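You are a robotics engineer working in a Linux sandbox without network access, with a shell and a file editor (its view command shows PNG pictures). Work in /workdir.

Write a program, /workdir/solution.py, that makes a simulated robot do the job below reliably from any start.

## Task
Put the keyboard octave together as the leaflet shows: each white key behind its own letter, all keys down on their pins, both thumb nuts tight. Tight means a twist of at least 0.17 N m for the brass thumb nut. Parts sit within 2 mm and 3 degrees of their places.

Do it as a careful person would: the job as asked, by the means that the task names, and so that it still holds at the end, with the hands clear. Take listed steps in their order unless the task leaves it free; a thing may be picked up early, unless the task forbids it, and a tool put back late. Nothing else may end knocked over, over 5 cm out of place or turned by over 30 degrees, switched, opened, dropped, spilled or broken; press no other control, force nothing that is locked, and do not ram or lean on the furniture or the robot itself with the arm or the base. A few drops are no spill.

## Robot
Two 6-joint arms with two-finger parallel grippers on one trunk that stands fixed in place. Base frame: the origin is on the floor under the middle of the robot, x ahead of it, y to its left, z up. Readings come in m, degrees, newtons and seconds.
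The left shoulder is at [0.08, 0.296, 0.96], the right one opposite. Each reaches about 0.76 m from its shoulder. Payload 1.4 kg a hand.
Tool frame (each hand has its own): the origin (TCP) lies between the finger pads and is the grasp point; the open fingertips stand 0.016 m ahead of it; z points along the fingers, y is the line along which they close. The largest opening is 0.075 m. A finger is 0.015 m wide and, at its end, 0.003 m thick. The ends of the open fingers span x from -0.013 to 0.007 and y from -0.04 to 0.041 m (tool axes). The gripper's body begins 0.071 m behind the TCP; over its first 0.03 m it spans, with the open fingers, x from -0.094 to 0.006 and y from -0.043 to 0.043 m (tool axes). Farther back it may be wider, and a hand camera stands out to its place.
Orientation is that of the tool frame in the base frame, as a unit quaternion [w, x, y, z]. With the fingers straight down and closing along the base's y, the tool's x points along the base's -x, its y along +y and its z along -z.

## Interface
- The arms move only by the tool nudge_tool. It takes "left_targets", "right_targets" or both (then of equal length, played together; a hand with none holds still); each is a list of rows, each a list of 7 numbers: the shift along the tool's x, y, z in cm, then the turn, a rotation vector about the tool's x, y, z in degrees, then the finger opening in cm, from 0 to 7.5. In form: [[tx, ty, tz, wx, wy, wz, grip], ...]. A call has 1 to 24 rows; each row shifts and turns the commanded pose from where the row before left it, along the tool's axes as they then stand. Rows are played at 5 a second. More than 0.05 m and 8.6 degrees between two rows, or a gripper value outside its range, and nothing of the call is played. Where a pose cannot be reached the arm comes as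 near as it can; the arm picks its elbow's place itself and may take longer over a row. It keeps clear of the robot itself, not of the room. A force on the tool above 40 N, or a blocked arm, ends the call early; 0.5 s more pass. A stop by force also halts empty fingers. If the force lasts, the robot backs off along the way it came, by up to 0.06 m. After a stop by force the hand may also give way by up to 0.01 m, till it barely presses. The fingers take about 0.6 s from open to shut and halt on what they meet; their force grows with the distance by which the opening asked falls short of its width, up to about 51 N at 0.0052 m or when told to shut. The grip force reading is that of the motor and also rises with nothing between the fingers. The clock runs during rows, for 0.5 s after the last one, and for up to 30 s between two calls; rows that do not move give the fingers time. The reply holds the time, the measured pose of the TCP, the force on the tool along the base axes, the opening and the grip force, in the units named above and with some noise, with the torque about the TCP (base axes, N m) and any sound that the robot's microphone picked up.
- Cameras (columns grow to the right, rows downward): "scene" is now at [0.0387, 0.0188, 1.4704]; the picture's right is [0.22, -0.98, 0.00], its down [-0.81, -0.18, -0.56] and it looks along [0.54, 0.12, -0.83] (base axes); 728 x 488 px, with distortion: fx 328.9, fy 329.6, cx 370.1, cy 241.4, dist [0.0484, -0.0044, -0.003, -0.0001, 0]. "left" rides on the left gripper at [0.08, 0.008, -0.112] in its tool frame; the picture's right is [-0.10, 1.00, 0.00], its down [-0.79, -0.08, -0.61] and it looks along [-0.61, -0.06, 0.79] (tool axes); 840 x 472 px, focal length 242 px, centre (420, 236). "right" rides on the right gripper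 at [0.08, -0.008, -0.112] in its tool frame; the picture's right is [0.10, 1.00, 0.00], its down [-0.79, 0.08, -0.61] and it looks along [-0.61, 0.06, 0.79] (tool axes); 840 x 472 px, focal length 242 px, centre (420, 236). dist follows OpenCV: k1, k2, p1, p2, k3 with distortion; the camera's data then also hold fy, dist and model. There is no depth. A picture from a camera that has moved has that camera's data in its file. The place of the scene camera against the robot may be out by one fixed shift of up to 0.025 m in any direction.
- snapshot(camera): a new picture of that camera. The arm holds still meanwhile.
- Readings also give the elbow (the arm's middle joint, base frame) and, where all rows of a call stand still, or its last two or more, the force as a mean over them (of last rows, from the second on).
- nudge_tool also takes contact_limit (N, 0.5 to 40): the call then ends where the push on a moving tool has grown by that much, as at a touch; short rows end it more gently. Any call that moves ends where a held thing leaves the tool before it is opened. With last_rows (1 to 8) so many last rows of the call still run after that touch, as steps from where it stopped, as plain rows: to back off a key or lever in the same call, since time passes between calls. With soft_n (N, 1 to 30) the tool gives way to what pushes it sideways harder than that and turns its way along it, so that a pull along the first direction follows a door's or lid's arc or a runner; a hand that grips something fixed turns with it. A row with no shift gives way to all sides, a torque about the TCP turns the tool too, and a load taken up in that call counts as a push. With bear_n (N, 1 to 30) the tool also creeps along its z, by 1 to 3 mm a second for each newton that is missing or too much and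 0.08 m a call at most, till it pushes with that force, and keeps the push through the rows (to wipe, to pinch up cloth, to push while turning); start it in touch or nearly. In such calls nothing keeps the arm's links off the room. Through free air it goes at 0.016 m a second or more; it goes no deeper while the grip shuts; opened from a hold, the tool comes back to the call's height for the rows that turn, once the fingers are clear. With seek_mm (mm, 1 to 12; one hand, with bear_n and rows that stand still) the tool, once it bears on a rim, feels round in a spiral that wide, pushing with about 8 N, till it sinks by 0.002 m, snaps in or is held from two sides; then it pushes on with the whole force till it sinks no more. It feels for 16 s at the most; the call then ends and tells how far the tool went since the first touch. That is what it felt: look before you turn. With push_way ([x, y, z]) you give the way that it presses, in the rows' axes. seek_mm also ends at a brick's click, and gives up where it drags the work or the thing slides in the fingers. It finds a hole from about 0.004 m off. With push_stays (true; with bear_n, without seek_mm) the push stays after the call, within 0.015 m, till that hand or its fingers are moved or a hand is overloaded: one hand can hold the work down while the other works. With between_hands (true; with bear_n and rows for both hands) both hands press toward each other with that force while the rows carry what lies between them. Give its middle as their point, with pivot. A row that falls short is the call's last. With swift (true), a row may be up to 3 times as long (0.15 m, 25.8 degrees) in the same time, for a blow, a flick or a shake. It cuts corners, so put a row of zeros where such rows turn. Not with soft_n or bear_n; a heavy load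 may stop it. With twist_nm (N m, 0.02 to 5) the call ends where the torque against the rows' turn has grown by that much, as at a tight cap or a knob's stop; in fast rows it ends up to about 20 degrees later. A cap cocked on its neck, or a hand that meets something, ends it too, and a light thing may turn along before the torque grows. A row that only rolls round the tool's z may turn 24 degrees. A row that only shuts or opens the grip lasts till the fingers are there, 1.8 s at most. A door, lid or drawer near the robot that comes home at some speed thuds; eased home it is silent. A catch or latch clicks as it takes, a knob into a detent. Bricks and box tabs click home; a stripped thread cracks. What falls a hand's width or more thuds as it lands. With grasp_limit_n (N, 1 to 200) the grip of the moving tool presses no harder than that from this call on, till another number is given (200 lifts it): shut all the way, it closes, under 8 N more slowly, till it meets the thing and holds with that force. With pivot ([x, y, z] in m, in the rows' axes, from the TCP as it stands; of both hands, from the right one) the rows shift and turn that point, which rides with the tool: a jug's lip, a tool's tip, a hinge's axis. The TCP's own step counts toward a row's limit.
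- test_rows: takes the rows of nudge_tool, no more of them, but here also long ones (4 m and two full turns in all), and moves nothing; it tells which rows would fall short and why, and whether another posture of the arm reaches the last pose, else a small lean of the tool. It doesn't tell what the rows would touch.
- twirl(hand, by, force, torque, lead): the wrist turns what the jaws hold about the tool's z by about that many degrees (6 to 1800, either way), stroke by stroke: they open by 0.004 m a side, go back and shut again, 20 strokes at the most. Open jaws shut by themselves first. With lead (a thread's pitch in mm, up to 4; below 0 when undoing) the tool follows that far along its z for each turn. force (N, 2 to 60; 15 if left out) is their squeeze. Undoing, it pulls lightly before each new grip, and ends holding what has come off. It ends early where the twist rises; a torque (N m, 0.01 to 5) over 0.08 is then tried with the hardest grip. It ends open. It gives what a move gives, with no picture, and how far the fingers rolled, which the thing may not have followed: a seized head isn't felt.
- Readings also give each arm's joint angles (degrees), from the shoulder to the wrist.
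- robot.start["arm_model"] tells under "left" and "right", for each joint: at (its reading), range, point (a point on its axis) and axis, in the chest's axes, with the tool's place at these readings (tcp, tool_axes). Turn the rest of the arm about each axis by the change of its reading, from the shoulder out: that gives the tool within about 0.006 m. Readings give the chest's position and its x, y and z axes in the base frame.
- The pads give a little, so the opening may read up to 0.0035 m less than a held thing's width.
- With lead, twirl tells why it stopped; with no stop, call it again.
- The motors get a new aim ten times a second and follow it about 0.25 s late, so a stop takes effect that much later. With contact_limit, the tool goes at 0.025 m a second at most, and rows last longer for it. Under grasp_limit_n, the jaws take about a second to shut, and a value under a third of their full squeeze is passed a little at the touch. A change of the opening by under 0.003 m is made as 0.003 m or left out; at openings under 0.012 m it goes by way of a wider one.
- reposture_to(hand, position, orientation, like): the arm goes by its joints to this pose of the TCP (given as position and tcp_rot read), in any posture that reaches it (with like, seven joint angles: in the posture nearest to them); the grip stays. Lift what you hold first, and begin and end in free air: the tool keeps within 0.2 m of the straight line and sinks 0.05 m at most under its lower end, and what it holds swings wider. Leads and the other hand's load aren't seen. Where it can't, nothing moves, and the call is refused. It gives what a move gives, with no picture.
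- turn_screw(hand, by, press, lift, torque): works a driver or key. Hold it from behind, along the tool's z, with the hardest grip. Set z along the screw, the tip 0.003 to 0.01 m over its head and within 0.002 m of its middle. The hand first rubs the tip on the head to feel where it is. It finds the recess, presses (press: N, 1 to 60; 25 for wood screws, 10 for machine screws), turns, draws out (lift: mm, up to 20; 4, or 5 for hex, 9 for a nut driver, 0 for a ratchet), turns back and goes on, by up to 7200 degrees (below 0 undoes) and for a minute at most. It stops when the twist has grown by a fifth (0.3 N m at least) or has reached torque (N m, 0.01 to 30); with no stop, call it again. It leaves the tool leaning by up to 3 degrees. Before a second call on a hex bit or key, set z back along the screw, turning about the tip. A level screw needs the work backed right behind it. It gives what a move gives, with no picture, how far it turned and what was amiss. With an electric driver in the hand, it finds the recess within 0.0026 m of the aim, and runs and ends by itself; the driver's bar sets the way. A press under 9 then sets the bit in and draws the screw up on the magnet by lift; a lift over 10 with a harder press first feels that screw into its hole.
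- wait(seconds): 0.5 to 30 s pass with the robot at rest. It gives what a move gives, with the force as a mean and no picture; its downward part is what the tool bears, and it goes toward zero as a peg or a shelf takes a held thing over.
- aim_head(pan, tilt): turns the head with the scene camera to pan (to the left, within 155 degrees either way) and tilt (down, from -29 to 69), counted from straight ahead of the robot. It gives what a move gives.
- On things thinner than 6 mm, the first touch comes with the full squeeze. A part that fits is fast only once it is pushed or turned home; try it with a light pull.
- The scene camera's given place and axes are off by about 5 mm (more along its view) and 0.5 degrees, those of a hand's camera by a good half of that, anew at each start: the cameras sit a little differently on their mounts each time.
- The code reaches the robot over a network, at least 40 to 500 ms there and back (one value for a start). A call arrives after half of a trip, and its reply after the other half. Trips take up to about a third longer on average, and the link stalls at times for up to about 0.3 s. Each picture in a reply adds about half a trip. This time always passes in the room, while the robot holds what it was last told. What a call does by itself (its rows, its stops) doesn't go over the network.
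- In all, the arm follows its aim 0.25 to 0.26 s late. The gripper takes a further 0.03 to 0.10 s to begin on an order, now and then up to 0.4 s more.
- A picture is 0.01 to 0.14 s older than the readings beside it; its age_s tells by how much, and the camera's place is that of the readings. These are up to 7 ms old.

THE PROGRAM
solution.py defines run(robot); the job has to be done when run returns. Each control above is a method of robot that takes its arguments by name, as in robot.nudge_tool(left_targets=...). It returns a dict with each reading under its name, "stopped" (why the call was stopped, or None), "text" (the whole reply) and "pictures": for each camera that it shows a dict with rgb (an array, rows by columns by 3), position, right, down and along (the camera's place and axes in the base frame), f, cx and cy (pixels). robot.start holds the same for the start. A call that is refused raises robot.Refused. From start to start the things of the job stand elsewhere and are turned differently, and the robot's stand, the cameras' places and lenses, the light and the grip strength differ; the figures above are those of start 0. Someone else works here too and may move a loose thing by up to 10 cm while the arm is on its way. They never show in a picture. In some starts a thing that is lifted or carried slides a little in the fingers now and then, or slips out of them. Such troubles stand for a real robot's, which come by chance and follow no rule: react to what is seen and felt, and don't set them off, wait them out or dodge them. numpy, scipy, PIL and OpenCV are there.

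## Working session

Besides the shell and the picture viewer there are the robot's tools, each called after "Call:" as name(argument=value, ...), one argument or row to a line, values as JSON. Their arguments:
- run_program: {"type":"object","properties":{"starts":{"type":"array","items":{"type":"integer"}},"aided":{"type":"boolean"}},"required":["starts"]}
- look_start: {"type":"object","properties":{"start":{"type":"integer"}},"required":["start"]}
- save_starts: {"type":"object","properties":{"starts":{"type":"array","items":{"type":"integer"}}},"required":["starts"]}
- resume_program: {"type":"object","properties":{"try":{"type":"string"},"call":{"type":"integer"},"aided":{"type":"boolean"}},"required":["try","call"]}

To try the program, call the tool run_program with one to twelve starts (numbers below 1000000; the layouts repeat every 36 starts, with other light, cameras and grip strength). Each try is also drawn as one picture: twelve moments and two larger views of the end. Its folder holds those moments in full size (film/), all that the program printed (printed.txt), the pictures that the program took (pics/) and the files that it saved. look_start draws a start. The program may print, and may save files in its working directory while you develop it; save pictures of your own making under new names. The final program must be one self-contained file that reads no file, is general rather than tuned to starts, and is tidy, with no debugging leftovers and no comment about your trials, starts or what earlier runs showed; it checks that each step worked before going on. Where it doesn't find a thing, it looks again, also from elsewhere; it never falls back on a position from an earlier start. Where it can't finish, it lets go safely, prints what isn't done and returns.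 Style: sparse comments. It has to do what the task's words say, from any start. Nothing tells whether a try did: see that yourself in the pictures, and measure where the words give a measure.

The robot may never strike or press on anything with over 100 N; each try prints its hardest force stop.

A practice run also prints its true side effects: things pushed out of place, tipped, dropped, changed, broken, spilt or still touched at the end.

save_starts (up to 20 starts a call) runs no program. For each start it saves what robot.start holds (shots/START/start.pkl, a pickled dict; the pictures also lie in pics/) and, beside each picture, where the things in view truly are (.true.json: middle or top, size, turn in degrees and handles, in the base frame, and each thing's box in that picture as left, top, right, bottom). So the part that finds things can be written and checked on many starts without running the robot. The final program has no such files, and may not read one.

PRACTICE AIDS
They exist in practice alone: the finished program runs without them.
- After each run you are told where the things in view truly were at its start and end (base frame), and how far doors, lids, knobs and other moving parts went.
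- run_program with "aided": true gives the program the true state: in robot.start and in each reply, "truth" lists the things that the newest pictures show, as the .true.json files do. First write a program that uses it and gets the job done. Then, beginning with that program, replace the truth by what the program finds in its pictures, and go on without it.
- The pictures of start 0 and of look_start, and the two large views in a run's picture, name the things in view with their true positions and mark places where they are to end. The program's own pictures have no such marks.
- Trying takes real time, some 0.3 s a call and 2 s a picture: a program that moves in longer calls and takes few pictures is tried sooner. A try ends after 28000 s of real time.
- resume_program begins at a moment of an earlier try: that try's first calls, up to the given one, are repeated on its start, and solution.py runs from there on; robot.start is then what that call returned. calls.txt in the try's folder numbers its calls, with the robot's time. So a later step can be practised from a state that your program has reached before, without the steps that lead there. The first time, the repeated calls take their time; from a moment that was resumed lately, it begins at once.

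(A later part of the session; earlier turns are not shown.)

```bash
cd /workdir; wc src/*.py; cat src/e_arm.py; cat src/d_kin.py
```

```text
   174    723   6015 src/a_geo.py
   126    670   4383 src/b_shapes.py
   266   1718  13847 src/c_vis.py
    92    589   4889 src/d_kin.py
   251   1499  12415 src/e_arm.py
   110    767   5785 src/f_see.py
   248   1666  12923 src/g_plan.py
   258   1692  14040 src/h_map.py
   681   3908  33964 src/j_job.py
  2206  13232 108261 total


MOUNTS = {"left": (79.79, 7.67, -110.8, -28.44, -31.38, 91.77), "right": (80.11, -7.82, -110.6, -30.57, -27.71, 81.12)}
FRICTION = np.array([0.4, 1.5, 1.0, 1.1, 0.85, 0.75])  # degrees by which a moving joint trails its aim
SHAKE = np.array([0.13, 0.05, 0.05, 0.05, 0.05, 0.05])  # degrees by which a small step may be out
BULGES = np.array([(80, 0, -112, 1), (-35, 45, -85, 1), (-35, -45, -85, 1), (0, 0, 0, 1), (-45, 0, -160, 1)])
TRUNK = 193.0
CHOICES = [np.nonzero([n >> i & 1 for i in range(6)])[0] for n in range(1, 64)]


class Stopped(Trouble):
    """The robot ended a move early."""


def between(a, b, share):
    return a @ untwist(twist(inv(a) @ b) * share)


def paces(a, b, pace, ease):
    """Shares of the way between two poses, one for each row."""
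    step = inv(a) @ b
    count = int(max(np.linalg.norm(step[:3, 3]), 4.5 * angle_of(step)) / pace) + 1
    return np.r_[np.arange(1.0, count), count - np.array([0.45, 0.12, 0.0] if ease else [0.0])] / count


class Arm:
    """One arm with the model of its errors. Its poses are true ones, in the world that the cameras see."""

    def __init__(self, robot, name):
        start = robot.start
        self.robot, self.name = robot, name
        chest = pose(np.array(start["chest position"]) * 1000, np.array(start["chest axes"]).T)
        self.chain = Chain(start["arm_model"][name], chest)
        self.mount = untwist(np.r_[MOUNTS[name][:3], np.radians(MOUNTS[name][3:])])
        self.offsets, self.base, self.fix = np.zeros(6), EYE, EYE
        self.read(start)
        self.aim, self.grip, self.load = self.q.copy(), 75.0, np.zeros(6)
        self.lags = np.c_[np.zeros(6), FRICTION, np.zeros(6)]
        self.doubt = np.array([np.diag([0.5, 0.3, 0.3 * (0 < i < 4)]) ** 2 for i in range(6)])
        self.stick = np.full((6, 2), 0.25)

    def read(self, reply):
        name = self.name
        q = np.array(reply[name + "_joint angles"])[JOINTS]
        read = read_pose(reply[name + "_position"], reply[name + "_tcp_rot"])
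        tool, points, _ = self.chain.links(q)
        weights = np.r_[np.full(3, 1 / 0.05), np.full(3, 1 / np.radians(0.05))]
        miss = np.r_[read[:3, 3] - tool[:3, 3], rotvec(read[:3, :3] @ tool[:3, :3].T)] * weights
        jac = self.chain.rates(q) * weights[:, None]
        self.q = q + np.linalg.solve(jac.T @ jac + np.eye(6) / 0.035 ** 2, jac.T @ miss)
        self.opening, self.reply = reply[name + "_opening"] * 1000, reply
        self.force, self.moment = np.array(reply[name + "_force"]), np.array(reply[name + "_moment"])

    def model(self, q):
        return self.fix @ self.base @ self.chain.forward(q + self.offsets)

    @property
    def pose(self):
        return self.model(self.q)

    def joints(self, goal, slack=4.0):
        """The joint readings at which the tool has this pose, or None if it is out of easy reach."""
        q = self.chain.solve(inv(self.fix @ self.base) @ goal)
        if q is None:
            return None
        return q - self.offsets if self.chain.slack(q - self.offsets) > slack else None

    def slack(self, goals):
        """Degrees to spare at each of these poses. There are none where the hand would meet the trunk."""
        goals = inv(self.fix @ self.base) @ goals
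        clear = (goals[:, 0] @ BULGES.T).min(1) > TRUNK
        return np.where(clear, self.chain.slack(self.chain.guess(goals) - self.offsets), -1.0)

    def rates(self, point):
        back = self.fix @ self.base
        rates = self.chain.rates(self.q + self.offsets, apply(inv(back), point))
        return np.vstack([back[:3, :3] @ rates[:3], back[:3, :3] @ rates[3:]])

    def features(self, q, way):
        reach = np.linalg.norm((self.chain.forward(q)[:3, 3] - self.chain.points[0])[:2])
        return np.c_[np.ones(6), way * np.ones(6), np.full(6, (reach - 400) / 100)]

    def lead(self, q, way=0.0):
        """The aim that brings the joints to q against gravity and friction, coming this way."""
        return q + self.load + (self.lags * self.features(q, way)).sum(1)

    def call(self, control, **arguments):
        """The reply of a control, or None if it is refused."""
        try:
            self.read(getattr(self.robot, control)(**arguments))
        except self.robot.Refused:
            return None
        return self.reply

    def rows(self, start, end, size):
        step = twist(inv(self.chain.forward(start)) @ self.chain.forward(end))
        count = int(max(np.linalg.norm(step[:3]) / 49, np.degrees(np.linalg.norm(step[3:])) / 8.5) / size) + 1
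        if count == 1:
            return [[*step[:3] / 10, *np.degrees(step[3:]), self.grip / 10]]
        stops = np.linspace(start, end, count + 1)
        return [row for a, b in zip(stops, stops[1:]) for row in self.rows(a, b, size)]

    def play(self, aims, **options):
        size = 3 if options.get("swift") else 1
        rows = np.array([row for a, b in zip([self.aim, *aims], aims) for row in self.rows(a, b, size)])
        for part in np.array_split(rows, (len(rows) + 23) // 24):
            reply = self.call("nudge_tool", **{self.name + "_targets": part.tolist()}, **options)
            if not reply or reply["stopped"] or "out of reach" in reply["text"]:
                self.resume()
                raise Stopped(f"the {self.name} arm stopped ({reply and reply['stopped'] or 'out of reach'})")
        self.aim = aims[-1]

    def resume(self):
        """Makes the aim known again after the robot has changed it."""
        self.load = np.zeros(6)
        self.aim = self.lead(self.q)
        t = self.chain.forward(self.aim)
        if not self.call("reposture_to", hand=self.name, position=(t[:3, 3] / 1000).tolist(),
                         orientation=np.roll(Rotation.from_matrix(t[:3, :3]).as_quat(), 1).tolist(),
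                         like=self.reply[self.name + "_joint angles"]):
            self.aim = self.q

    def squeeze(self, opening):
        self.grip = float(np.clip(opening, 0, 75))
        self.play([self.aim] * 3)

    def follow(self, path, learn=True, **options):
        """Leads the joints through these readings, and learns how far they trail."""
        way, last, aims = np.zeros(6), self.q, []
        for q in path:
            way, last = np.clip(way + (q - last) / 0.3, -1, 1), q
            aims.append(self.lead(q, way))
        self.play(aims + aims[-1:] + [self.lead(last)], **options)
        for i, x in enumerate(self.features(last, way)):
            if learn and abs(way[i]) == 1:
                gain = self.doubt[i] @ x / (x @ self.doubt[i] @ x + 0.3 ** 2)
                self.lags[i] += gain * np.clip(last[i] - self.q[i], -1.5, 1.5)
                self.doubt[i] += np.diag([0.06, 0.02, 0.0]) ** 2 - np.outer(gain, x @ self.doubt[i])

    def reachable(self, poses):
        path = [self.joints(goal, 1.0) for goal in poses]
        if any(q is None for q in path):
            raise Trouble(f"the {self.name} arm can't reach along its way")
        return path

    def path(self, goals, pace):
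        return self.reachable([between(here, goal, share) for here, goal in zip([self.pose, *goals], goals)
                               for share in paces(here, goal, pace, goal is goals[-1])])

    def move(self, *goals, pace=30.0, **options):
        """Goes through these poses along straight lines."""
        self.follow(self.path(goals, pace), **options)

    def swing(self, *stops, pace=34.0):
        """Goes through these joint readings, easing into each."""
        path = [self.q]
        for q in stops:
            first = path[-1]
            path += [first + (q - first) * share for share in paces(self.model(first), self.model(q), pace, True)]
        self.follow(path[1:])

    def rise(self, height, pace=12.0):
        """Goes straight up, or by the shoulder where that is out of reach."""
        goal = shift(z=height) @ self.pose
        if self.joints(goal, 1.5) is None or self.chain.slack(self.q) < 1.5:
            self.swing(self.q + np.eye(6)[1] * height / self.arc(np.zeros(3))[2], pace=pace)
        else:
            self.move(goal, pace=pace)

    def haul(self, goal, pace=8.0):
        """Goes to a pose against a load, and then lets the joints go slack."""
        path = self.path([goal], pace)
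        for q in path + path[-1:]:
            self.follow([q], learn=False)
            self.load = np.clip(self.load + 0.6 * (q - self.q), -9, 9)
        self.relax()

    def relax(self):
        self.load = np.zeros(6)
        self.play([self.lead(self.q)] * 2)

    def arc(self, point):
        """How a point of the tool moves for each degree of the shoulder."""
        return self.rates(apply(self.pose, point))[:3, 1]

    def dip(self, point, floor):
        """Brings a point of the tool to a height with the shoulder alone, so that it keeps to a known arc."""
        q = self.q.copy()
        for _ in range(3):
            q[1] += (floor - apply(self.pose, point)[2]) / self.arc(point)[2]
            self.follow(np.linspace(self.q, q, 5)[1:], learn=False)
            if apply(self.pose, point)[2] < floor + 1.0:
                return True
        return False

    def lower(self, goal, point, spare=1.0, push=9.0):
        """Goes down to a pose, and aims deeper by up to push while a point of the tool stays above it."""
        extra = 0.0
        while True:
            self.move(shift(z=-extra) @ goal, pace=5.0, learn=False)
            short = (apply(self.pose, point) - apply(goal, point))[2]
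            if short < spare or extra >= push:
                return short < spare
            extra = min(extra + max(short, 2.0), push)

    def step(self, change):
        """Moves joints by small angles, with a short pulse of their aims that breaks the friction."""
        way, before = np.sign(change), self.q
        side = (np.arange(6), (way > 0).astype(int))
        pulse = self.lead(before, way) + way * (self.stick[side] + np.minimum(np.abs(change) / 0.55, 1.0 + np.abs(change)))
        self.play([self.lead(before)] * int(np.abs(self.lead(before) - self.aim).max() > 0.3) + [pulse, self.lead(before + change)])
        moved = (self.q - before) * way
        short = np.where(moved < 0.03, np.minimum(np.abs(change), 0.2) + 0.1, np.abs(change) - moved)
        self.stick[side] = np.clip(self.stick[side] + np.abs(way) * np.clip(short, -0.35, 0.35), -0.6, 1.3)

    def miss(self, goal, point, scale, glide=False):
        """How far a point of the tool is from its goal in units of scale, and what the joints do about it.

        With glide, the level part is what will be left after a dip."""
        here, weights = self.pose, np.diag(1 / np.r_[scale[:3], np.radians(scale[3:])])
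        miss = np.r_[apply(goal, point) - apply(here, point), rotvec(goal[:3, :3] @ here[:3, :3].T)]
        rates = self.rates(apply(here, point))
        if glide:
            weights[:2, 2] = -np.diag(weights)[:2] * rates[:2, 1] / rates[2, 1]
        return weights @ miss, weights @ rates

    def correct(self, miss, jac):
        """One step against a miss, with those joints that promise the least error."""
        noise, options = (jac ** 2).sum(0), []
        for chosen in CHOICES:
            part, change = jac[:, chosen], np.zeros(6)
            change[chosen] = np.linalg.solve(part.T @ part + np.diag(noise[chosen]) * 0.02, part.T @ miss)
            cost = ((miss - jac @ change) ** 2).sum() + noise[chosen] @ (SHAKE[chosen] ** 2 + (0.15 * change[chosen]) ** 2)
            options.append((cost, change))
        change = min(options, key=lambda option: option[0])[1]
        self.step(change * min(1.0, 1.5 / np.abs(change).max()))

    def settle(self, goal, point, scale, glide=False, tries=12):
        """Steps till a point of the tool is within scale (mm and degrees, world axes) of its goal."""
        for _ in range(tries):
            miss, jac = self.miss(goal, point, scale, glide)
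            if np.abs(miss).max() < 1:
                break
            self.correct(miss, jac)
        self.stick = 0.25 + 0.8 * (self.stick - 0.25)

    def look(self, sigma=(2.0, 0.4)):
        """A picture of the hand camera, the node of the tool and the node of the hand that hides things."""
        tool = Node(self.pose, sigma=spread(*sigma))
        picture = self.robot.snapshot(camera=self.name)["pictures"][self.name]
        return View(picture, Node(self.mount, parent=tool)), tool, Node(EYE, hand_shape(self.opening), tool, margin=1.5)


# ---------------------------------------------------------------- arms

JOINTS = [0, 1, 3, 4, 5, 6]
STRETCHED = 18.0


def grip_axes(yaw=0.0, tilt=0.0):
    """Fingers down, leaning forward by tilt, with the camera behind them."""
    return turn(z=yaw) @ turn(y=180.0 - tilt)


def read_pose(position, quaternion):
    return pose(np.array(position) * 1000, Rotation.from_quat(np.roll(quaternion, -1)).as_matrix())


def camera_pose(picture):
    axes = Rotation.from_matrix(np.array([picture["right"], picture["down"], picture["along"]]).T)
    return pose(np.array(picture["position"]) * 1000, axes.as_matrix())


class Chain:
    """The kinematics of one arm. Joint angles are in degrees."""

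    def __init__(self, model, chest):
        self.at, self.range = np.array(model["at"])[JOINTS], np.array(model["range"])[JOINTS]
        self.points = apply(chest, np.array(model["point"])[JOINTS] * 1000)
        self.axes = unit(np.array(model["axis"], float)[JOINTS]) @ chest[:3, :3].T
        self.tool = chest @ pose(np.array(model["tcp"]) * 1000,
                                 Rotation.from_matrix(np.array(model["tool_axes"]).T).as_matrix())
        self.points[4] += self.axes[4] * ((self.points[5] - self.points[4]) @ self.axes[4])

    def links(self, q):
        """The tool's pose, with the point and the axis of each joint."""
        t, points, axes = np.eye(4), np.empty((6, 3)), np.empty((6, 3))
        for i, angle in enumerate(np.radians(q - self.at)):
            points[i], axes[i] = t[:3, :3] @ self.points[i] + t[:3, 3], t[:3, :3] @ self.axes[i]
            r = rot(self.axes[i] * angle)
            t = t @ pose(self.points[i] - r @ self.points[i], r)
        return t @ self.tool, points, axes

    def forward(self, q):
        return self.links(q)[0]

    def rates(self, q, point=None):
        """Shift of a point on the tool and turn of the tool, both per degree of each joint."""
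        t, points, axes = self.links(q)
        arms = (t[:3, 3] if point is None else point) - points
        return np.vstack([np.cross(axes, arms).T, axes.T]) * np.pi / 180

    def guess(self, goals):
        """Joint angles for many poses in closed form, with the elbow up. They are nan out of reach."""
        home, base = self.points, self.points[0]
        way = (goals @ np.r_[apply(inv(self.tool), home[4]), 1])[:, :3] - base
        radial, home_radial = unit(way * [1, 1, 0]), unit((home[4] - base) * [1, 1, 0])
        flat = lambda v, r: (v * r).sum(-1) + 1j * v[..., 2]
        about = lambda i, angles: Rotation.from_rotvec(np.outer(np.nan_to_num(angles), self.axes[i])).as_matrix()
        upper, fore = flat(home[2] - home[1], home_radial), flat(home[3] - home[2], home_radial)
        pitch = np.exp(1j * np.angle(flat(goals[:, :3, 2], radial) / flat(self.tool[:3, 2], home_radial)))
        span = flat(way, radial) - flat(home[1] - base, home_radial) - flat(home[4] - home[3], home_radial) * pitch
        cosine = (abs(span) ** 2 + abs(upper) ** 2 - abs(fore) ** 2) / (2 * abs(span) * abs(upper))
        lifted = span / abs(span) * abs(upper) * np.exp(1j * np.arccos(np.clip(cosine, -1, 1)))
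        q = np.zeros((len(goals), 6))
        q[:, 0] = np.arctan2(np.cross(home_radial, radial) @ self.axes[0], radial @ home_radial)
        q[:, 1:4] = -np.diff(np.angle([1 + 0 * span, lifted / upper, (span - lifted) / fore, pitch]), axis=0).T
        left = (about(0, q[:, 0]) @ about(1, q[:, 1:4].sum(1))).transpose(0, 2, 1) @ goals[:, :3, :3]
        for i, column in ((4, 2), (5, 0)):
            have, want = np.cross(self.axes[i], self.tool[:3, column]), np.cross(self.axes[i], left[:, :, column])
            q[:, i] = np.arctan2(np.cross(have, want) @ self.axes[i], want @ have)
            left = about(i, -q[:, i]) @ left
        q = np.degrees(q) + self.at
        q[:, 3::2] = wrap(q[:, 3::2])
        return np.where(np.abs(cosine[:, None]) < 1, q, np.nan)

    def solve(self, goal, start=None):
        """Joint angles for a pose, or None."""
        q = self.guess(goal[None])[0] if start is None else np.array(start, float)
        for _ in range(0 if np.isnan(q[0]) else 25):
            t = self.forward(q)
            miss = np.r_[goal[:3, 3] - t[:3, 3], cv2.Rodrigues(goal[:3, :3] @ t[:3, :3].T)[0][:, 0] * 200]
            if np.abs(miss).max() < 0.005:
                return q
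            jac = self.rates(q) * np.array([1, 1, 1, 200, 200, 200])[:, None]
            step = np.linalg.solve(jac.T @ jac + 1e-3 * np.eye(6), jac.T @ miss)
            q = q + step * min(1.0, 20 / np.abs(step).max())
        return None

    def slack(self, q):
        """Degrees that are left to the nearest end of a joint's range, or to the stretched elbow."""
        return np.nan_to_num(np.minimum(np.minimum(q - self.range[:, 0], self.range[:, 1] - q).min(-1),
                                        (q[..., 2] - STRETCHED) / 1.5), nan=-1.0)
```

```bash
cd /workdir; sed -n 1,420p src/j_job.py
```

```text
# ---------------------------------------------------------------- the job

TIP = np.array([6.0, 0.0, 17.0])
PARKED = np.array([-78.0, 6.0, 92.0, 70.0, 90.0, 0.0])
OUTLOOKS = [(-30, 0, 150, 0, 15, 75), (-50, 40, 130, -25, 25, 30), (-60, -40, 130, 25, 5, 75), (-20, 20, 125, -10, 35, 14),
            (-70, 0, 170, 40, 10, 50), (-50, 0, 130, -40, 10, 75)]
IN_HAND = np.r_[2.0, 0.5, 2.0, np.radians([0.5, 2.0, 0.5])]
DETOURS = [(0, 0), (0, 0), (-0.9, 0), (0.9, 0), (0, 0.8), (0, -0.8), (-1.8, 0), (1.8, 0), (-1, 1), (1, -1), (-1, -1), (1, 1)]
ON_STUDS = ("cheek", "rail", "nut")
SWEEPS = [(90, 6), (0, 6), (60, 8), (120, 8), (90, 8)]
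STROKE_PACE = np.array([2.0, 2.5, 4.0, 7.0, 9.0, 16.0])
NUT_GAP, THREAD, TWIST = 40.0, 1.0, 0.32
OUTWARD = 0.7  # mm by which a stud lies farther out than it seems when only the keys beside it show


class Mislaid(Trouble):
    """A thing is not where it was thought to be."""


class Absent(Mislaid):
    """A part that was fitted doesn't show on its seat."""


def fitting(kind):
    """The part's first hole, a point at its other end, the heights at which these meet something,
    and the height at which the fingers let go."""
    if kind == "cheek":
        return (0, 0, 0), (DOWEL_X - STUD_X, 0, 0), STUD_TOP - BOARD, 18.5, 8.0
    if kind == "rail":
        return (-STUD_Y, 0, 0), (STUD_Y, 0, 0), STUD_TOP - CHEEK_TOP, STUD_TOP - CHEEK_TOP, 3.0
    if kind == "nut":
        return (0, 0, 0), (0, 0, 0), STUD_TOP - RAIL_TOP, 0.0, 0.0
    return (0, 0, 0), (-75 if kind == "black" else -120, 0, 0), PIN_TOP - FELT, 16.0, 6.8 if kind == "F" else 0.5


class Hand(Arm):
    """An arm at work on the bench."""

    def __init__(self, robot, name, bench):
        super().__init__(robot, name)
        self.bench, self.parked, self.frame_fix = bench, False, EYE
        self.target = self.held = self.grasp = self.origin = None

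    def points(self):
        out = hand_points(self, max(self.opening, self.grip))
        return out if self.held is None else np.vstack([out, apply(self.held.local, hull_points(self.held.kind))])

    def travel(self, goal):
        """Goes to a pose or to joint readings, raised by the shoulder as far as it takes to clear everything."""
        end = goal if goal.ndim == 1 else self.joints(goal, 1.0)
        if end is None:
            raise Trouble(f"the {self.name} arm can't reach its goal")
        relief, points, lift = self.bench.relief(), self.points(), np.zeros(6)
        way = np.linspace(self.q, end, 30)
        while lift[1] > -24 and relief.room(np.array([self.model(q + lift) for q in way]), points, 2).min() < 10:
            lift[1] -= 1.5
        self.parked = False
        self.swing(*([way[0] + lift, end + lift, end] if lift.any() else [end]))
        self.check_hold()

    def park(self):
        if not self.parked:
            self.swing(self.q - [0, np.clip((980 - self.pose[2, 3]) / 8, 0, 22), 0, 0, 0, 0], PARKED)
            self.parked = True

    def widest(self, goal, openings):
        """The first of these openings at which the hand has room at a pose."""
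        relief = self.bench.relief(self.target)
        return next((o for o in openings if relief.room(goal[None], hand_points(self, o + 3))[0] > 0), openings[-1])

    def calibrate(self):
        """Learns the errors of the arm and its camera from pictures of the fingers and the bare frame."""
        frame, shots, sights, agreeing = self.bench.frame, [], [], 0
        centre = frame.world[:3, 3]
        bearing = np.degrees(np.arctan2(*(centre - self.chain.points[0])[1::-1]))
        for x, y, z, yaw, tilt, opening in OUTLOOKS:
            goals = (shift(*centre) @ turn(z=0.6 * bearing) @ shift(x - back, y, z) @ grip_axes(yaw, tilt) for back in range(0, 300, 20))
            end = next((q for q in map(self.joints, goals) if q is not None), None)
            if end is not None:
                self.grip, self.parked = opening, False
                self.swing(end)
                shots.append((*self.look((20, 4)), self.q, self.opening))
        if len(shots) < 4:
            raise Trouble("the frame is out of reach")
        fit_mount(self, [(shot[0], shot[4]) for shot in shots])
        for view, tool, hand, q, _ in shots:
            tool.local = tool.prior = self.model(q)
            find_hand(view, tool, frame, [hand], (17, 3.2) if len(sights) < 2 else (5, 1.2))
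            fit([(view, [frame], [hand])], (2, 1.5, 1.5))
            if frame.score > 0.7:
                sights.append((q, tool))
                agreeing = fit_arm(self, sights)
        self.park()
        if agreeing < 4:
            raise Mislaid(f"the {self.name} camera doesn't make out the frame")

    def locate(self, part, reach):
        """Looks at a part on the table and ties the arm's model to it."""
        view, tool, hand = self.look()
        tool.sigma, expected, others, found = None, part.middle, self.bench.things(part), []
        screens = [hand] + [other for other in others if other is self.bench.frame]
        for size in (reach, 1.9 * reach):
            spans = [(size, 1.25 * size / reach)] * 2 + [(0, 0)] * 3 + [(0.6 * size * (part.kind != "nut"), 1.2 * size / reach)]
            for flip in [EYE] + [reversal(part.kind)] * (part.kind == "black" and reach > 5):
                seen = Part(part.kind, part.local @ flip)
                seen.sigma = np.r_[8, 8, 0.3 * reach + 1, np.radians([0.4, 0.4, 8])]
                find(view, seen, [], screens, spans)
                found.append((seen.score - 0.05 * (size > reach), flip is EYE, seen))
            _, straight, seen = max(found, key=lambda item: item[0])
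            if seen.score > 0.8:
                break
        if seen.score < 0.6 or seen.seen < 12:
            self.bench.doubts.append(expected)
            raise Mislaid(f"the {describe(part.kind)} is not where it was")
        error = expected - seen.middle
        self.fix, part.local = shift(*error) @ self.fix, shift(*error) @ seen.local
        if part.kind in LETTERS and view.shows(apply(seen.world, [(DOT_X, 0, 17)]), [hand])[0]:
            misses = hue_misses(view, seen, LETTERS)
            if misses[LETTERS.index(part.kind)] > misses.min() + 10:
                raise Mislaid(f"the {describe(part.kind)} has another key's dot")
        return straight

    def pick(self, part, grasp):
        """Takes a part from the table. It is False if the part turns out to lie the other way round."""
        goal, self.fix, self.target = part.world @ grasp.pose, EYE, part
        self.grip = self.widest(shift(z=35) @ goal, [60, 45, grasp.width + 12])
        self.travel(shift(z=40) @ goal)
        if not self.locate(part, 15):
            return False
        self.grip = self.widest(part.world @ grasp.pose, grasp.width + np.array([20, 15, 10]))
        self.move(shift(z=max(16, 32 - grasp.tip)) @ part.world @ grasp.pose, pace=15)
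        self.locate(part, 4)
        goal = part.world @ grasp.pose
        self.move(shift(z=12) @ goal, goal, pace=8)
        self.settle(goal, TIP, (2, 1.5, 0.9, 1.5, 1.5, 1.5), tries=6)
        self.squeeze(0)
        x, _, z = (inv(self.pose @ inv(grasp.pose)) @ part.world)[:3, 3]
        self.bench.loose.remove(part)
        self.held, self.grasp = Part(part.kind, inv(grasp.pose) @ shift(x, 0, z)), grasp
        self.origin = part.world, self.fix
        self.check_hold()
        self.rise(30)
        self.held.merit = 1.0
        self.find_held(*self.look())
        return True

    def grips(self):
        return abs(self.opening + 1 - self.grasp.width) < 3

    def check_hold(self):
        if self.held is not None and not self.grips():
            kind, self.held = self.held.kind, None
            raise Mislaid(f"the {describe(kind)} is not between the fingers")

    def find_held(self, view, tool, hand, least=0.45):
        """Finds how the part lies in the fingers, and searches if it has slid."""
        self.check_hold()
        held, sigma, found, screens = self.held, tool.sigma, [], [hand, self.bench.frame]
        held.parent, held.sigma, tool.sigma = tool, IN_HAND, None
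        x, _, z, _, pitch, _ = twist(self.grasp.pose @ held.local)
        start = inv(self.grasp.pose) @ untwist(np.array([x, 0, z, 0, pitch, 0]))
        for reach, handicap in ((0, 0), (6, 0.035), (22, 0.08)):
            held.local = held.prior = start
            if reach:
                find(view, held, [], screens, [(reach, 1.25), (0, 0), (0.6 * reach, 1.5), (0, 0), (reach, 2), (0, 0)])
            else:
                fit([(view, [held], screens)], (3, 2, 1.5))
            found.append((held.score - handicap, held.local, held.prior))
            if reach and max(found, key=lambda item: item[0])[0] > 0.85 * held.merit:
                break
        held.score, held.local, held.prior = max(found, key=lambda item: item[0])
        held.merit, tool.sigma = max(held.score, 0.9 * held.merit), sigma
        if held.score < least:
            raise Trouble(f"the {describe(held.kind)} can't be made out in the fingers")

    def let_go(self):
        self.held = None
        self.relax()
        self.squeeze(self.grasp.width + 5)
        self.rise(36, 10)

    def set_down(self, place):
        kind = self.held.kind
        self.travel(shift(z=35) @ place @ inv(self.held.local))
        self.find_held(*self.look(), least=0.0)
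        local = self.held.local
        self.move(shift(z=12) @ place @ inv(local), pace=10)
        self.settle(shift(z=12) @ place @ inv(local), apply(local, middle_of(kind)), (2, 2, 3, 1, 1, 1), tries=5)
        self.move(shift(z=-4) @ place @ inv(local), pace=5, learn=False)
        lying = self.pose @ local
        self.bench.loose.append(Part(kind, shift(*lying[:2, 3], TABLE) @ turn(z=heading(lying))))
        self.let_go()

    def withdraw(self):
        """Lays what is held where it came from, and takes the open fingers clear."""
        if self.held is not None and self.grips():
            self.rise(np.clip(TABLE + 85 - (self.pose @ self.held.local)[2, 3], 1, 70), 8)
            place, self.fix = self.origin
            self.set_down(place)
        elif not self.parked:
            self.held = None
            self.squeeze(max(self.grip, self.opening + 6))
            self.rise(40)

    def drag(self, part, first, last):
        """Draws a part nearer with the shut fingers on its top."""
        self.grip, self.fix, self.target = 50, EYE, part
        spot = apply(inv(part.world) @ first, TIP)
        self.travel(shift(z=30) @ first)
        self.locate(part, 15)
        first = shift(*apply(part.world, spot) - apply(first, TIP)) @ first
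        self.squeeze(0)
        self.move(shift(z=6) @ first, pace=10)
        self.settle(shift(z=6) @ first, TIP, (2, 2, 2, 3, 3, 3), tries=5)
        self.move(shift(z=-8) @ first, pace=6, learn=False)
        self.follow([self.joints(shift(z=-8) @ between(first, last, s), 0.0) for s in paces(first, last, 10, True)], learn=False)
        self.rise(35)

    def sight(self, wide=False, screens=()):
        """Looks at the frame and what is held, and ties the arm's model to the frame."""
        view, tool, hand = self.look((4.0, 0.8) if wide else (2.0, 0.4))
        frame, guess, found = self.bench.frame, tool.local, []
        screens = [hand, *screens] + ([] if self.held is None else [Node(self.held.local, self.held.shape, tool, margin=1.0)])
        for reach in (0, 7.5, 15)[wide:]:
            seen = Node(frame.world, frame.shape, sigma=np.r_[3, 3, 3, np.radians([0.5, 0.5, 1])])
            tool.local, tool.sigma, sigma = guess, None, tool.sigma
            if reach:
                find(view, seen, [], screens, [(reach, 1.25), (reach, 1.25), (4, 2), (0, 0), (0, 0), (reach / 6, 1.2)])
            tool.local = tool.prior = frame.world @ inv(seen.world) @ guess
            tool.sigma, bodies = sigma, self.bench.bodies()
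            fit([(view, bodies, screens)], (4, 2.5, 1.5, 1.5))
            found.append((np.average([b.score for b in bodies], weights=[b.seen + 0.01 for b in bodies]), tool.local))
            if found[-1][0] > (0.78 if reach else 0.87):
                break
        frame.score, tool.local = max(found, key=lambda item: item[0])
        if frame.score < 0.6:
            raise Mislaid("the frame is not where it was")
        self.frame_fix = self.fix = tool.local @ inv(self.pose) @ self.fix
        if self.held is not None:
            self.find_held(view, tool, hand)
        return view, hand

    def align(self, place, point, scale, glide=False, rounds=5):
        """Brings a point of the held part to where it is when the part has this pose."""
        for _ in range(rounds):
            goal, at = place @ inv(self.held.local), apply(self.held.local, point)
            if np.abs(self.miss(goal, at, scale, glide)[0]).max() < 1.3:
                return
            if np.abs(self.miss(goal, at, (3, 3, 4, 2.5, 2.5, 2.5))[0]).max() > 1:
                self.move(goal, pace=6, learn=False)
            self.settle(goal, at, scale, glide, 2 * rounds)
            self.sight()

    def spot(self, point, seat):
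        """How far a point of the held part is from its place."""
        return apply(inv(seat) @ self.pose @ self.held.local, point) - point

    def work_down(self, place, hole, end=None):
        """Lowers the held part to a pose, and sweeps it about under a light push while one of its holes catches."""
        swings = []
        for angle, size in SWEEPS:
            goal = place @ inv(self.held.local)
            self.move(goal, *[swing @ goal for swing in swings], pace=2.5, learn=False)
            self.sight()
            if self.spot(hole, place)[2] > 2.8:
                swing = shift(*turn(z=angle)[:3, 0] * size)
            elif end is not None and self.spot(end, place)[2] > 2.8:
                swing = shift(*place[:3, 0] * (angle % 90 - 15) / 15) @ about(apply(place, hole), turn(z=size / 3))
            else:
                return True
            swings = [swing, inv(swing), EYE]
        return False

    def thread(self, seat):
        """Gets the held part's first hole over its pin."""
        kind = self.held.kind
        hole, _, meets, _, _ = fitting(kind)
        lean, depth = about(hole, turn(y=-3.0 * (kind == "rail"))), 8.5 if kind == "nut" else 5.0
        self.fix = self.frame_fix
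        self.travel(seat @ shift(z=meets + 14) @ lean @ inv(self.held.local))
        self.sight(wide=True)
        for x, y in DETOURS:
            arc, touch = self.arc(apply(self.held.local, hole)), seat @ shift(x, y, meets) @ lean
            self.align(shift(*arc * 3 / arc[2]) @ touch, hole, (0.5, 0.42, 1.2, 1.2, 1.2, 0.7), True)
            self.dip(apply(self.held.local, hole), seat[2, 3] + meets - 3)
            if kind in ON_STUDS:
                self.work_down(shift(z=-depth) @ touch, hole)
            else:
                if self.spot(hole, seat)[2] < meets - 0.8:
                    self.lower(shift(z=-depth) @ touch @ inv(self.held.local), apply(self.held.local, hole), 1.5, 6)
                self.sight()
            spot = self.spot(hole, seat)
            if spot[2] < meets - depth + (2.8 if kind == "nut" else 2.5) and np.abs(spot[:2]).max() < 4:
                return
            self.move(shift(z=4.5) @ touch @ inv(self.held.local), pace=5, learn=False)
            self.sight()
        raise Trouble(f"the {describe(kind)} doesn't go onto its pin")

    def seat(self, seat):
        """Turns the threaded part about its pin till it is in line, and lowers it."""
        kind = self.held.kind
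        hole, end, _, meets, rest = fitting(kind)
        length, ledge = end[0] - hole[0], SHANK_TOP - (inv(self.bench.frame.world) @ seat)[2, 3]
        lean = shift(z=-8) @ about(hole, turn(y=-2.4)) if kind == "rail" else EYE
        for side in (0, 0, 0.7, -0.7, 1.4, -1.4):
            if kind == "cheek" and self.spot(hole, seat)[2] > ledge - 2.5 and not self.work_down(seat @ shift(z=ledge - 5), hole):
                continue
            x, y, _ = np.clip(self.spot(hole, seat), -1.2, 1.2) * (kind != "rail")
            lined = seat @ shift(x, y) @ about(hole, turn(z=np.degrees((side - y) / length)))
            if self.spot(end, seat)[2] > meets - 2.5 or kind not in ON_STUDS:
                self.align(lined @ shift(z=meets + 2.5) @ lean, hole, (1.6, 1.0, 1.5, 1.3, 1.0, np.degrees(0.5 / abs(length))), rounds=3)
            if kind in ON_STUDS:
                heights = [h for h in [meets - 6] + [ledge - 6.5] * (kind == "rail") if h < self.spot(end, seat)[2] - 2]
                if not all(self.work_down(lined @ shift(z=height), hole, end) for height in heights):
                    continue
            self.lower(lined @ shift(z=rest) @ inv(self.held.local), apply(self.held.local, hole))
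            self.sight()
            if max(self.spot(hole, seat)[2], self.spot(end, seat)[2]) < max(rest + 3, 7.5):
                return
        raise Trouble(f"the {describe(kind)} doesn't go down")

    def insert(self, seat):
        kind = self.held.kind
        aimed = seat @ shift(y=OUTWARD * (kind == "cheek") * np.sign((inv(self.bench.frame.world) @ seat)[1, 3]))
        self.thread(aimed)
        if kind != "nut":
            self.seat(aimed)

    def inspect(self, kind, seat, wide=False):
        """The pose of the part fitted last against its seat."""
        part, seated, others = Part(kind, seat), Part(kind, seat), self.bench.bodies()[:-1]
        part.sigma, seated.sigma = np.r_[1, 1, 4, np.radians([1, 3, 1])], 2 * PLAY
        view, hand = self.sight(wide, [Node(seat, part.shape, margin=3.0)])
        fit([(view, [seated], others + [hand])], (2, 1.5))
        find(view, part, others, [hand], [(0, 0), (0, 0), (10, 1), (0, 0), (5, 1), (0, 0)])
        if seated.score > part.score - {"nut": 0.0, "black": 0.16}.get(kind, 0.1):
            part = seated
        lying = inv(seat) @ part.world
        if part.score < 0.5 or lying[2, 3] < -4:
            raise Absent(f"the {describe(kind)} is not on its seat")
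        return lying

    def press(self, point):
        """Pushes down on a point with the shut fingers."""
        yaw = heading(self.bench.frame.world)
        ways = [(aside, tilt) for aside in (0, -20, 20, -40, 40) for tilt in range(12, 50, 6)]
        goals = np.array([finger_pose(*point, yaw + aside, tilt) for aside, tilt in ways])
        goal = goals[np.argmin(strain(self, goals, 0) + [abs(aside) / 60 + tilt / 40 for aside, tilt in ways])]
        self.travel(shift(z=30) @ goal)
        self.sight(wide=True)
        self.squeeze(0)
        self.move(shift(z=16) @ goal, pace=12)
        self.settle(shift(z=16) @ goal, TIP, (2, 1, 2, 3, 3, 3), tries=6)
        self.move(shift(z=-16) @ goal, pace=5, learn=False)
        self.move(shift(z=36) @ goal, pace=12)

    def confirm(self, kind, seat):
        """Makes sure that the part fitted last is down, and presses it if it isn't."""
        hole, end = fitting(kind)[:2]
        self.grip, self.fix, wide = 60, self.frame_fix, self.parked
        if wide:
            self.travel(shift(z=np.random.default_rng().uniform(25, 40)) @ seat @ self.grasp.pose)
        for attempt in range(4):
            self.squeeze(60)
            heights = apply(self.inspect(kind, seat, wide), [hole, end])[:, 2]
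            if heights.max() < (2.0 if kind in ON_STUDS else 1.5) + 0.5 * attempt:
                return
            spot = np.add(hole, np.subtract(end, hole) * (0.3 if heights[0] > heights[1] else 0.6))
            self.press(apply(seat, (*spot[:2], np.vstack(SHAPES[kind].corners)[:, 2].max())))
        raise Trouble(f"the {describe(kind)} stays up")

    def span(self, seat, grasp, relief):
        """The widest range of turns about a stud that the hand can make with this grasp, from its counterclockwise end."""
        turns = np.arange(110, -111, -5)
        tools = np.array([seat @ turn(z=a) @ grasp.pose for a in turns])
        free = np.minimum(self.slack(tools), self.slack(shift(z=30) @ tools)) > 6
        free &= relief.room(shift(z=8) @ tools, hand_points(self, NUT_GAP)) > 0
        runs = np.split(turns, np.nonzero(np.diff(free))[0] + 1)[int(not free[0])::2]
        return max(runs, key=len, default=turns[:1])

    def stroke(self, place, first, last, haste, **options):
        """Turns the hand about the upright axis of a place, as fast as the joints keep to it."""
        turns = np.linspace(first, last, int(abs(last - first) / 4) + 2)
        path = np.array(self.reachable([place @ turn(z=a) @ self.grasp.pose for a in turns]))
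        rows = np.r_[0, np.cumsum(np.abs(np.diff(path, axis=0) / STROKE_PACE).max(1)) / haste]
        count = int(rows[-1]) + 2
        marks = np.r_[0.4, np.arange(1.0, count), count - np.array([0.45, 0.12, 0])] / count * rows[-1]
        self.follow(np.array([np.interp(marks, rows, q) for q in path.T]).T, False, swift=True, **options)

    def twist_at(self, place):
        """The clockwise twist about the upright axis of a place, with the friction of the joints."""
        return self.moment[2] + np.cross((self.pose - place)[:3, 3] / 1000, self.force)[2]

    def wrench(self, place, last, idle):
        """Turns the held nut on in small steps, and tells how much twist it has taken beyond the idle one."""
        now, felt = heading(inv(place) @ self.pose @ inv(self.grasp.pose)), [0.0, 0.0]
        for angle in np.arange(now - 2.5, max(last, now - 45), -2.5):
            q, onward = self.reachable([place @ turn(z=a) @ self.grasp.pose for a in (angle, angle - 1)])
            self.play([self.lead(q, np.sign(onward - q))] * 4)
            felt = sorted(felt + [(self.twist_at(place) - idle) * self.grips()])
            if felt[-2] > TWIST:
                break
        self.relax()
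        return felt[-2]

    def tighten(self, seat, grasp, first, last):
        """Turns a nut down stroke by stroke, till it lies on the rail and takes the twist."""
        self.grasp, self.grip, self.fix, idle = grasp, NUT_GAP, self.frame_fix, [0.1]
        self.travel(seat @ shift(z=28) @ turn(z=first) @ grasp.pose)
        height = self.inspect("nut", seat, True)[2, 3]
        self.move(seat @ shift(z=height + 2) @ turn(z=first) @ grasp.pose, pace=10)
        astray = False
        for count in range(int(9 * 360 / (first - last))):
            if count % 4 == 0 or astray:
                height = self.inspect("nut", seat)[2, 3]
            place = seat @ shift(z=max(height - 0.5, 0))
            self.settle(place @ turn(z=first) @ grasp.pose, TIP, (1.8, 1.8, 1.5, 2, 2, 6), tries=3)
            self.squeeze(0)
```

```bash
cd /workdir; sed -n '421,900p' src/j_job.py
```

```text
            if not self.grips():
                raise Mislaid("the thumb nut is not between the fingers")
            try:
                self.stroke(place, first, last, 1.0 if height > 1.2 else 0.75, twist_nm=0.25)
                idle.append(self.twist_at(place))
            except Stopped:
                if self.wrench(place, last, np.median(idle)) > 0.75 * TWIST:
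                    break
            reached = inv(place) @ self.pose @ inv(grasp.pose)
            astray = np.linalg.norm(reached[:2, 3]) > 2.5
            height = max(height - (first - last) / 360 * THREAD, 0)
            self.squeeze(NUT_GAP)
            self.stroke(seat @ shift(z=height + 1), heading(reached), first, 1.4)
        else:
            raise Trouble("the thumb nut doesn't get tight")
        self.squeeze(NUT_GAP)
        height = self.inspect("nut", seat)[2, 3]
        self.rise(36)
        if height > 2:
            raise Trouble("the thumb nut jams before it is down")

    def pull_frame(self, goal):
        """Slides the bare frame to a pose, holding it by two of its front pins."""
        frame, self.fix = self.bench.frame, self.frame_fix
        grasp = self.grasp = pinch(self, [frame.world, goal])[1]
        self.grip = 62
        self.travel(shift(z=45) @ frame.world @ grasp.pose)
        self.sight(wide=True)
        self.move(shift(z=14) @ frame.world @ grasp.pose, pace=10)
        self.sight()
        self.move(frame.world @ grasp.pose, pace=6)
        self.settle(frame.world @ grasp.pose, TIP, (1.5, 1.5, 0.8, 2, 2, 1.5))
        self.squeeze(0)
        if self.grips():
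            self.haul(goal @ inv(frame.world) @ self.pose)
        self.squeeze(62)
        self.rise(45)


def pinch(arm, places):
    """The cost and the grasp with which an arm holds the frame best at all these places."""
    grasps = [Grasp(-48.5, FELT + 1.8, tilt, 50.6) for tilt in range(8, 50, 4)]
    return min(((strain(arm, np.array(places) @ g.pose, g.width).max() + g.cost, g) for g in grasps), key=lambda item: item[0])


def describe(kind):
    return {"black": "black key", "cheek": "cheek block", "rail": "stop rail", "nut": "thumb nut"}.get(kind, f"key {kind}")


class Job:
    def __init__(self, robot):
        self.robot, self.bench, self.done, self.absences = robot, Bench(), 0, 0
        self.last, self.failed = None, []
        self.hands = [Hand(robot, name, self.bench) for name in ("left", "right")]

    def only(self, hand):
        for other in self.hands:
            if other is not hand:
                other.park()
        return hand

    def scene(self):
        picture = self.robot.snapshot(camera="scene")["pictures"]["scene"]
        return View(picture, Node(self.bench.head_fix @ camera_pose(picture)))

    def survey(self):
        """Finds the frame and the parts anew."""
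        bench, (pan, tilt) = self.bench, self.robot.start["head pan, tilt"]
        self.only(None)
        bench.memory, bench.loose, before = bench.loose, [], bench.frame and bench.frame.world
        for aside in (0, 15, -15):
            if aside:
                self.robot.aim_head(pan=pan + aside, tilt=tilt)
            chart = Chart(self.scene())
            if not bench.find_frame(chart):
                continue
            first = bench.table is None
            if first:
                bench.level(chart.view, [bench.frame])
                bench.find_table(chart)
            bench.find_parts(chart)
            if first:
                bench.level(chart.view, bench.things(bench.leaflet))
                bench.find_table(chart)
                bench.find_ground(chart)
            if not bench.missing():
                break
        if aside:
            self.robot.aim_head(pan=pan, tilt=tilt)
        if bench.table is None:
            raise Trouble("the frame is not to be seen")
        if before is not None and np.linalg.norm((bench.frame.world - before)[:3, 3]) > 4:
            for hand in self.hands:
                hand.frame_fix = EYE

    def scan(self, kind):
        """Looks the table over with the hand cameras till a part of this kind shows."""
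        for hand, bearing in [(hand, side * angle) for angle in (-25, 0, 20) for hand, side in zip(self.hands, (1, -1))]:
            self.only(hand).fix, hand.grip = EYE, 75
            hand.travel(shift(*hand.chain.points[0][:2], TABLE) @ turn(z=bearing) @ shift(430, 0, 200) @ grip_axes(0, 25))
            view, _, screen = hand.look()
            self.bench.find_parts(Chart(view, [screen]))
            if any(part.kind == kind for part in self.bench.loose):
                return True
        return False

    def calibrate(self, hand):
        before = self.bench.frame.world
        self.only(hand).calibrate()
        if not self.bench.find_frame(Chart(self.scene())) or np.linalg.norm((self.bench.frame.world - before)[:3, 3]) > 4:
            raise Mislaid("the frame has been moved")
        return True

    def planner(self, kind, relief, ground, parking=False):
        for hand in self.hands:
            hand.fix = EYE
        holds = [(hand, grasp) for hand in self.hands for grasp in grasps_of(kind)]
        for hand, grasp in holds:
            grasp.cost += 1.5 * sum(hand is other and np.allclose(grasp.pose, pose) for other, pose in self.failed)
        return Planner(holds, kind, relief, ground, parking)

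    def carry(self, part, leg, seat):
        """Does one leg of a part's way, to a resting place or to its seat."""
        _, hand, grasp, part.local, place = leg
        self.failed.append((hand, grasp.pose))
        if self.only(hand).pick(part, grasp):
            if place is None:
                self.fit(hand, seat)
            else:
                hand.set_down(place)
        self.failed.pop()

    def fit(self, hand, seat):
        options = seat @ alike(hand.held.kind)
        seat = options[strain(hand, options @ hand.grasp.pose, hand.grasp.width).argmin()]
        hand.insert(seat)
        self.bench.count(self.done + 1)
        self.last = hand, inv(self.bench.frame.world) @ seat
        hand.let_go()

    def fit_next(self):
        bench = self.bench
        _, kind, seat = bench.todo[0]
        seat, legs = bench.frame.world @ seat, []
        parts = sorted((part for part in bench.loose if part.kind == kind), key=lambda part: part.middle[0])
        if not parts:
            if self.scan(kind):
                return
            raise Mislaid(f"no {describe(kind)} is to be seen")
        planners = [self.planner(kind, bench.relief(part), bench.ground) for part in parts]
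        for part, planner in zip(parts, planners):
            leg = planner.carry(part.world, seat)
            legs += [(part, leg)] if leg else []
            if leg and leg[0] < 4:
                break
        if legs:
            return self.carry(*min(legs, key=lambda item: item[1][0]), seat)
        for part, planner in zip(parts, planners):
            way = planner.drag(part.world)
            if way:
                self.only(way[0]).drag(part, *way[1:])
                return self.survey()
        raise Trouble(f"the {describe(kind)} is out of reach")

    def finish(self):
        """Sees the part fitted last home."""
        (kind, seat), (hand, turned), frame = self.bench.fitted[-1], self.last, self.bench.frame.world
        if kind != "nut":
            return self.only(hand).confirm(kind, frame @ turned)
        relief = self.bench.relief()
        options = [(arm.span(frame @ seat, grasp, relief), arm, grasp) for arm in self.hands for grasp in grasps_of(kind) if grasp.final]
        turns, hand, grasp = max(options, key=lambda option: len(option[0]) - 8 * option[2].cost)
        if len(turns) < 8:
            raise Trouble("the thumb nut is out of reach")
        self.only(hand).tighten(frame @ seat, grasp, turns[0], turns[-1])
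        self.survey()

    def advance(self):
        """Takes the next step with the part whose turn it is. It is True once that part is home."""
        if len(self.bench.fitted) == self.done:
            return self.fit_next()
        try:
            self.finish()
        except Absent:
            self.absences += 1
            if self.absences % 2 == 0:
                self.bench.count(self.done)
            raise
        self.done, self.absences, self.failed = self.done + 1, 0, []
        return True

    def fetch_frame(self):
        """Clears a lane and draws the frame within easy reach of both arms."""
        bench, options = self.bench, []
        here = bench.frame.world
        for x in np.r_[np.arange(450.0, here[0, 3] - 15, 6.0), here[0, 3]]:
            goal = Part("frame", shift(x - here[0, 3]) @ here)
            lane = widen(Relief.patch(np.vstack([apply(t, goal.shape.corners[0]) for t in (here, goal.world)])), 6)
            blockers = [p for p in bench.loose if x < here[0, 3] and Relief.sample(lane, p.world[None], hull_points(p.kind))[0].any()]
            if x == here[0, 3] or bench.table[footprint(goal)].all():
                options.append((((x - 440) / 25) ** 2 + 2 * len(blockers), goal, lane, blockers))
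        for _, goal, lane, blockers in sorted(options, key=lambda option: option[0]):
            for part in sorted(blockers, key=lambda item: item.kind != "rail")[:1]:
                seat = next(seat for _, kind, seat in bench.todo if kind == part.kind)
                planner = self.planner(part.kind, bench.relief(part, [goal]), bench.ground & ~widen(lane, 6), True)
                leg = planner.carry(part.world, goal.world @ seat, bench.relief(part))
                if leg:
                    return self.carry(part, leg, None)
            if not blockers:
                if goal.world[0, 3] == here[0, 3]:
                    return True
                self.only(min(self.hands, key=lambda hand: pinch(hand, [here, goal.world])[0])).pull_frame(goal.world)
                self.survey()
                return bench.frame.world[0, 3] < goal.world[0, 3] + 12

    def persist(self, step, *arguments):
        """Repeats a step till it is done, and looks round again after each trouble."""
        troubles, upset = 0, False
        for _ in range(30):
            try:
                if upset:
                    for hand in self.hands:
                        hand.withdraw()
                    self.survey()
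                upset = False
                if step(*arguments):
                    return
            except Trouble as trouble:
                troubles, upset = troubles + 1, True
                if troubles > 8:
                    raise
                print(f"Looking again: {trouble}.")
        raise Trouble("a step doesn't come to an end")

    def prepare(self):
        self.survey()
        for hand in self.hands:
            self.persist(self.calibrate, hand)
        self.persist(self.fetch_frame)

    def assemble(self):
        while self.done < len(seats()):
            self.persist(self.advance)
        self.only(None)

    def give_up(self):
        for hand in self.hands:
            for action in (hand.withdraw, hand.withdraw, hand.park):
                with suppress(Trouble):
                    action()


def run(robot):
    job = Job(robot)
    try:
        job.prepare()
        job.assemble()
        print("The keyboard octave is together, and both thumb nuts are tight.")
    except Trouble as trouble:
        job.give_up()
        print(f"Stopped because {trouble}. Not done: {', '.join(name for name, _, _ in seats()[job.done:])}.")
```

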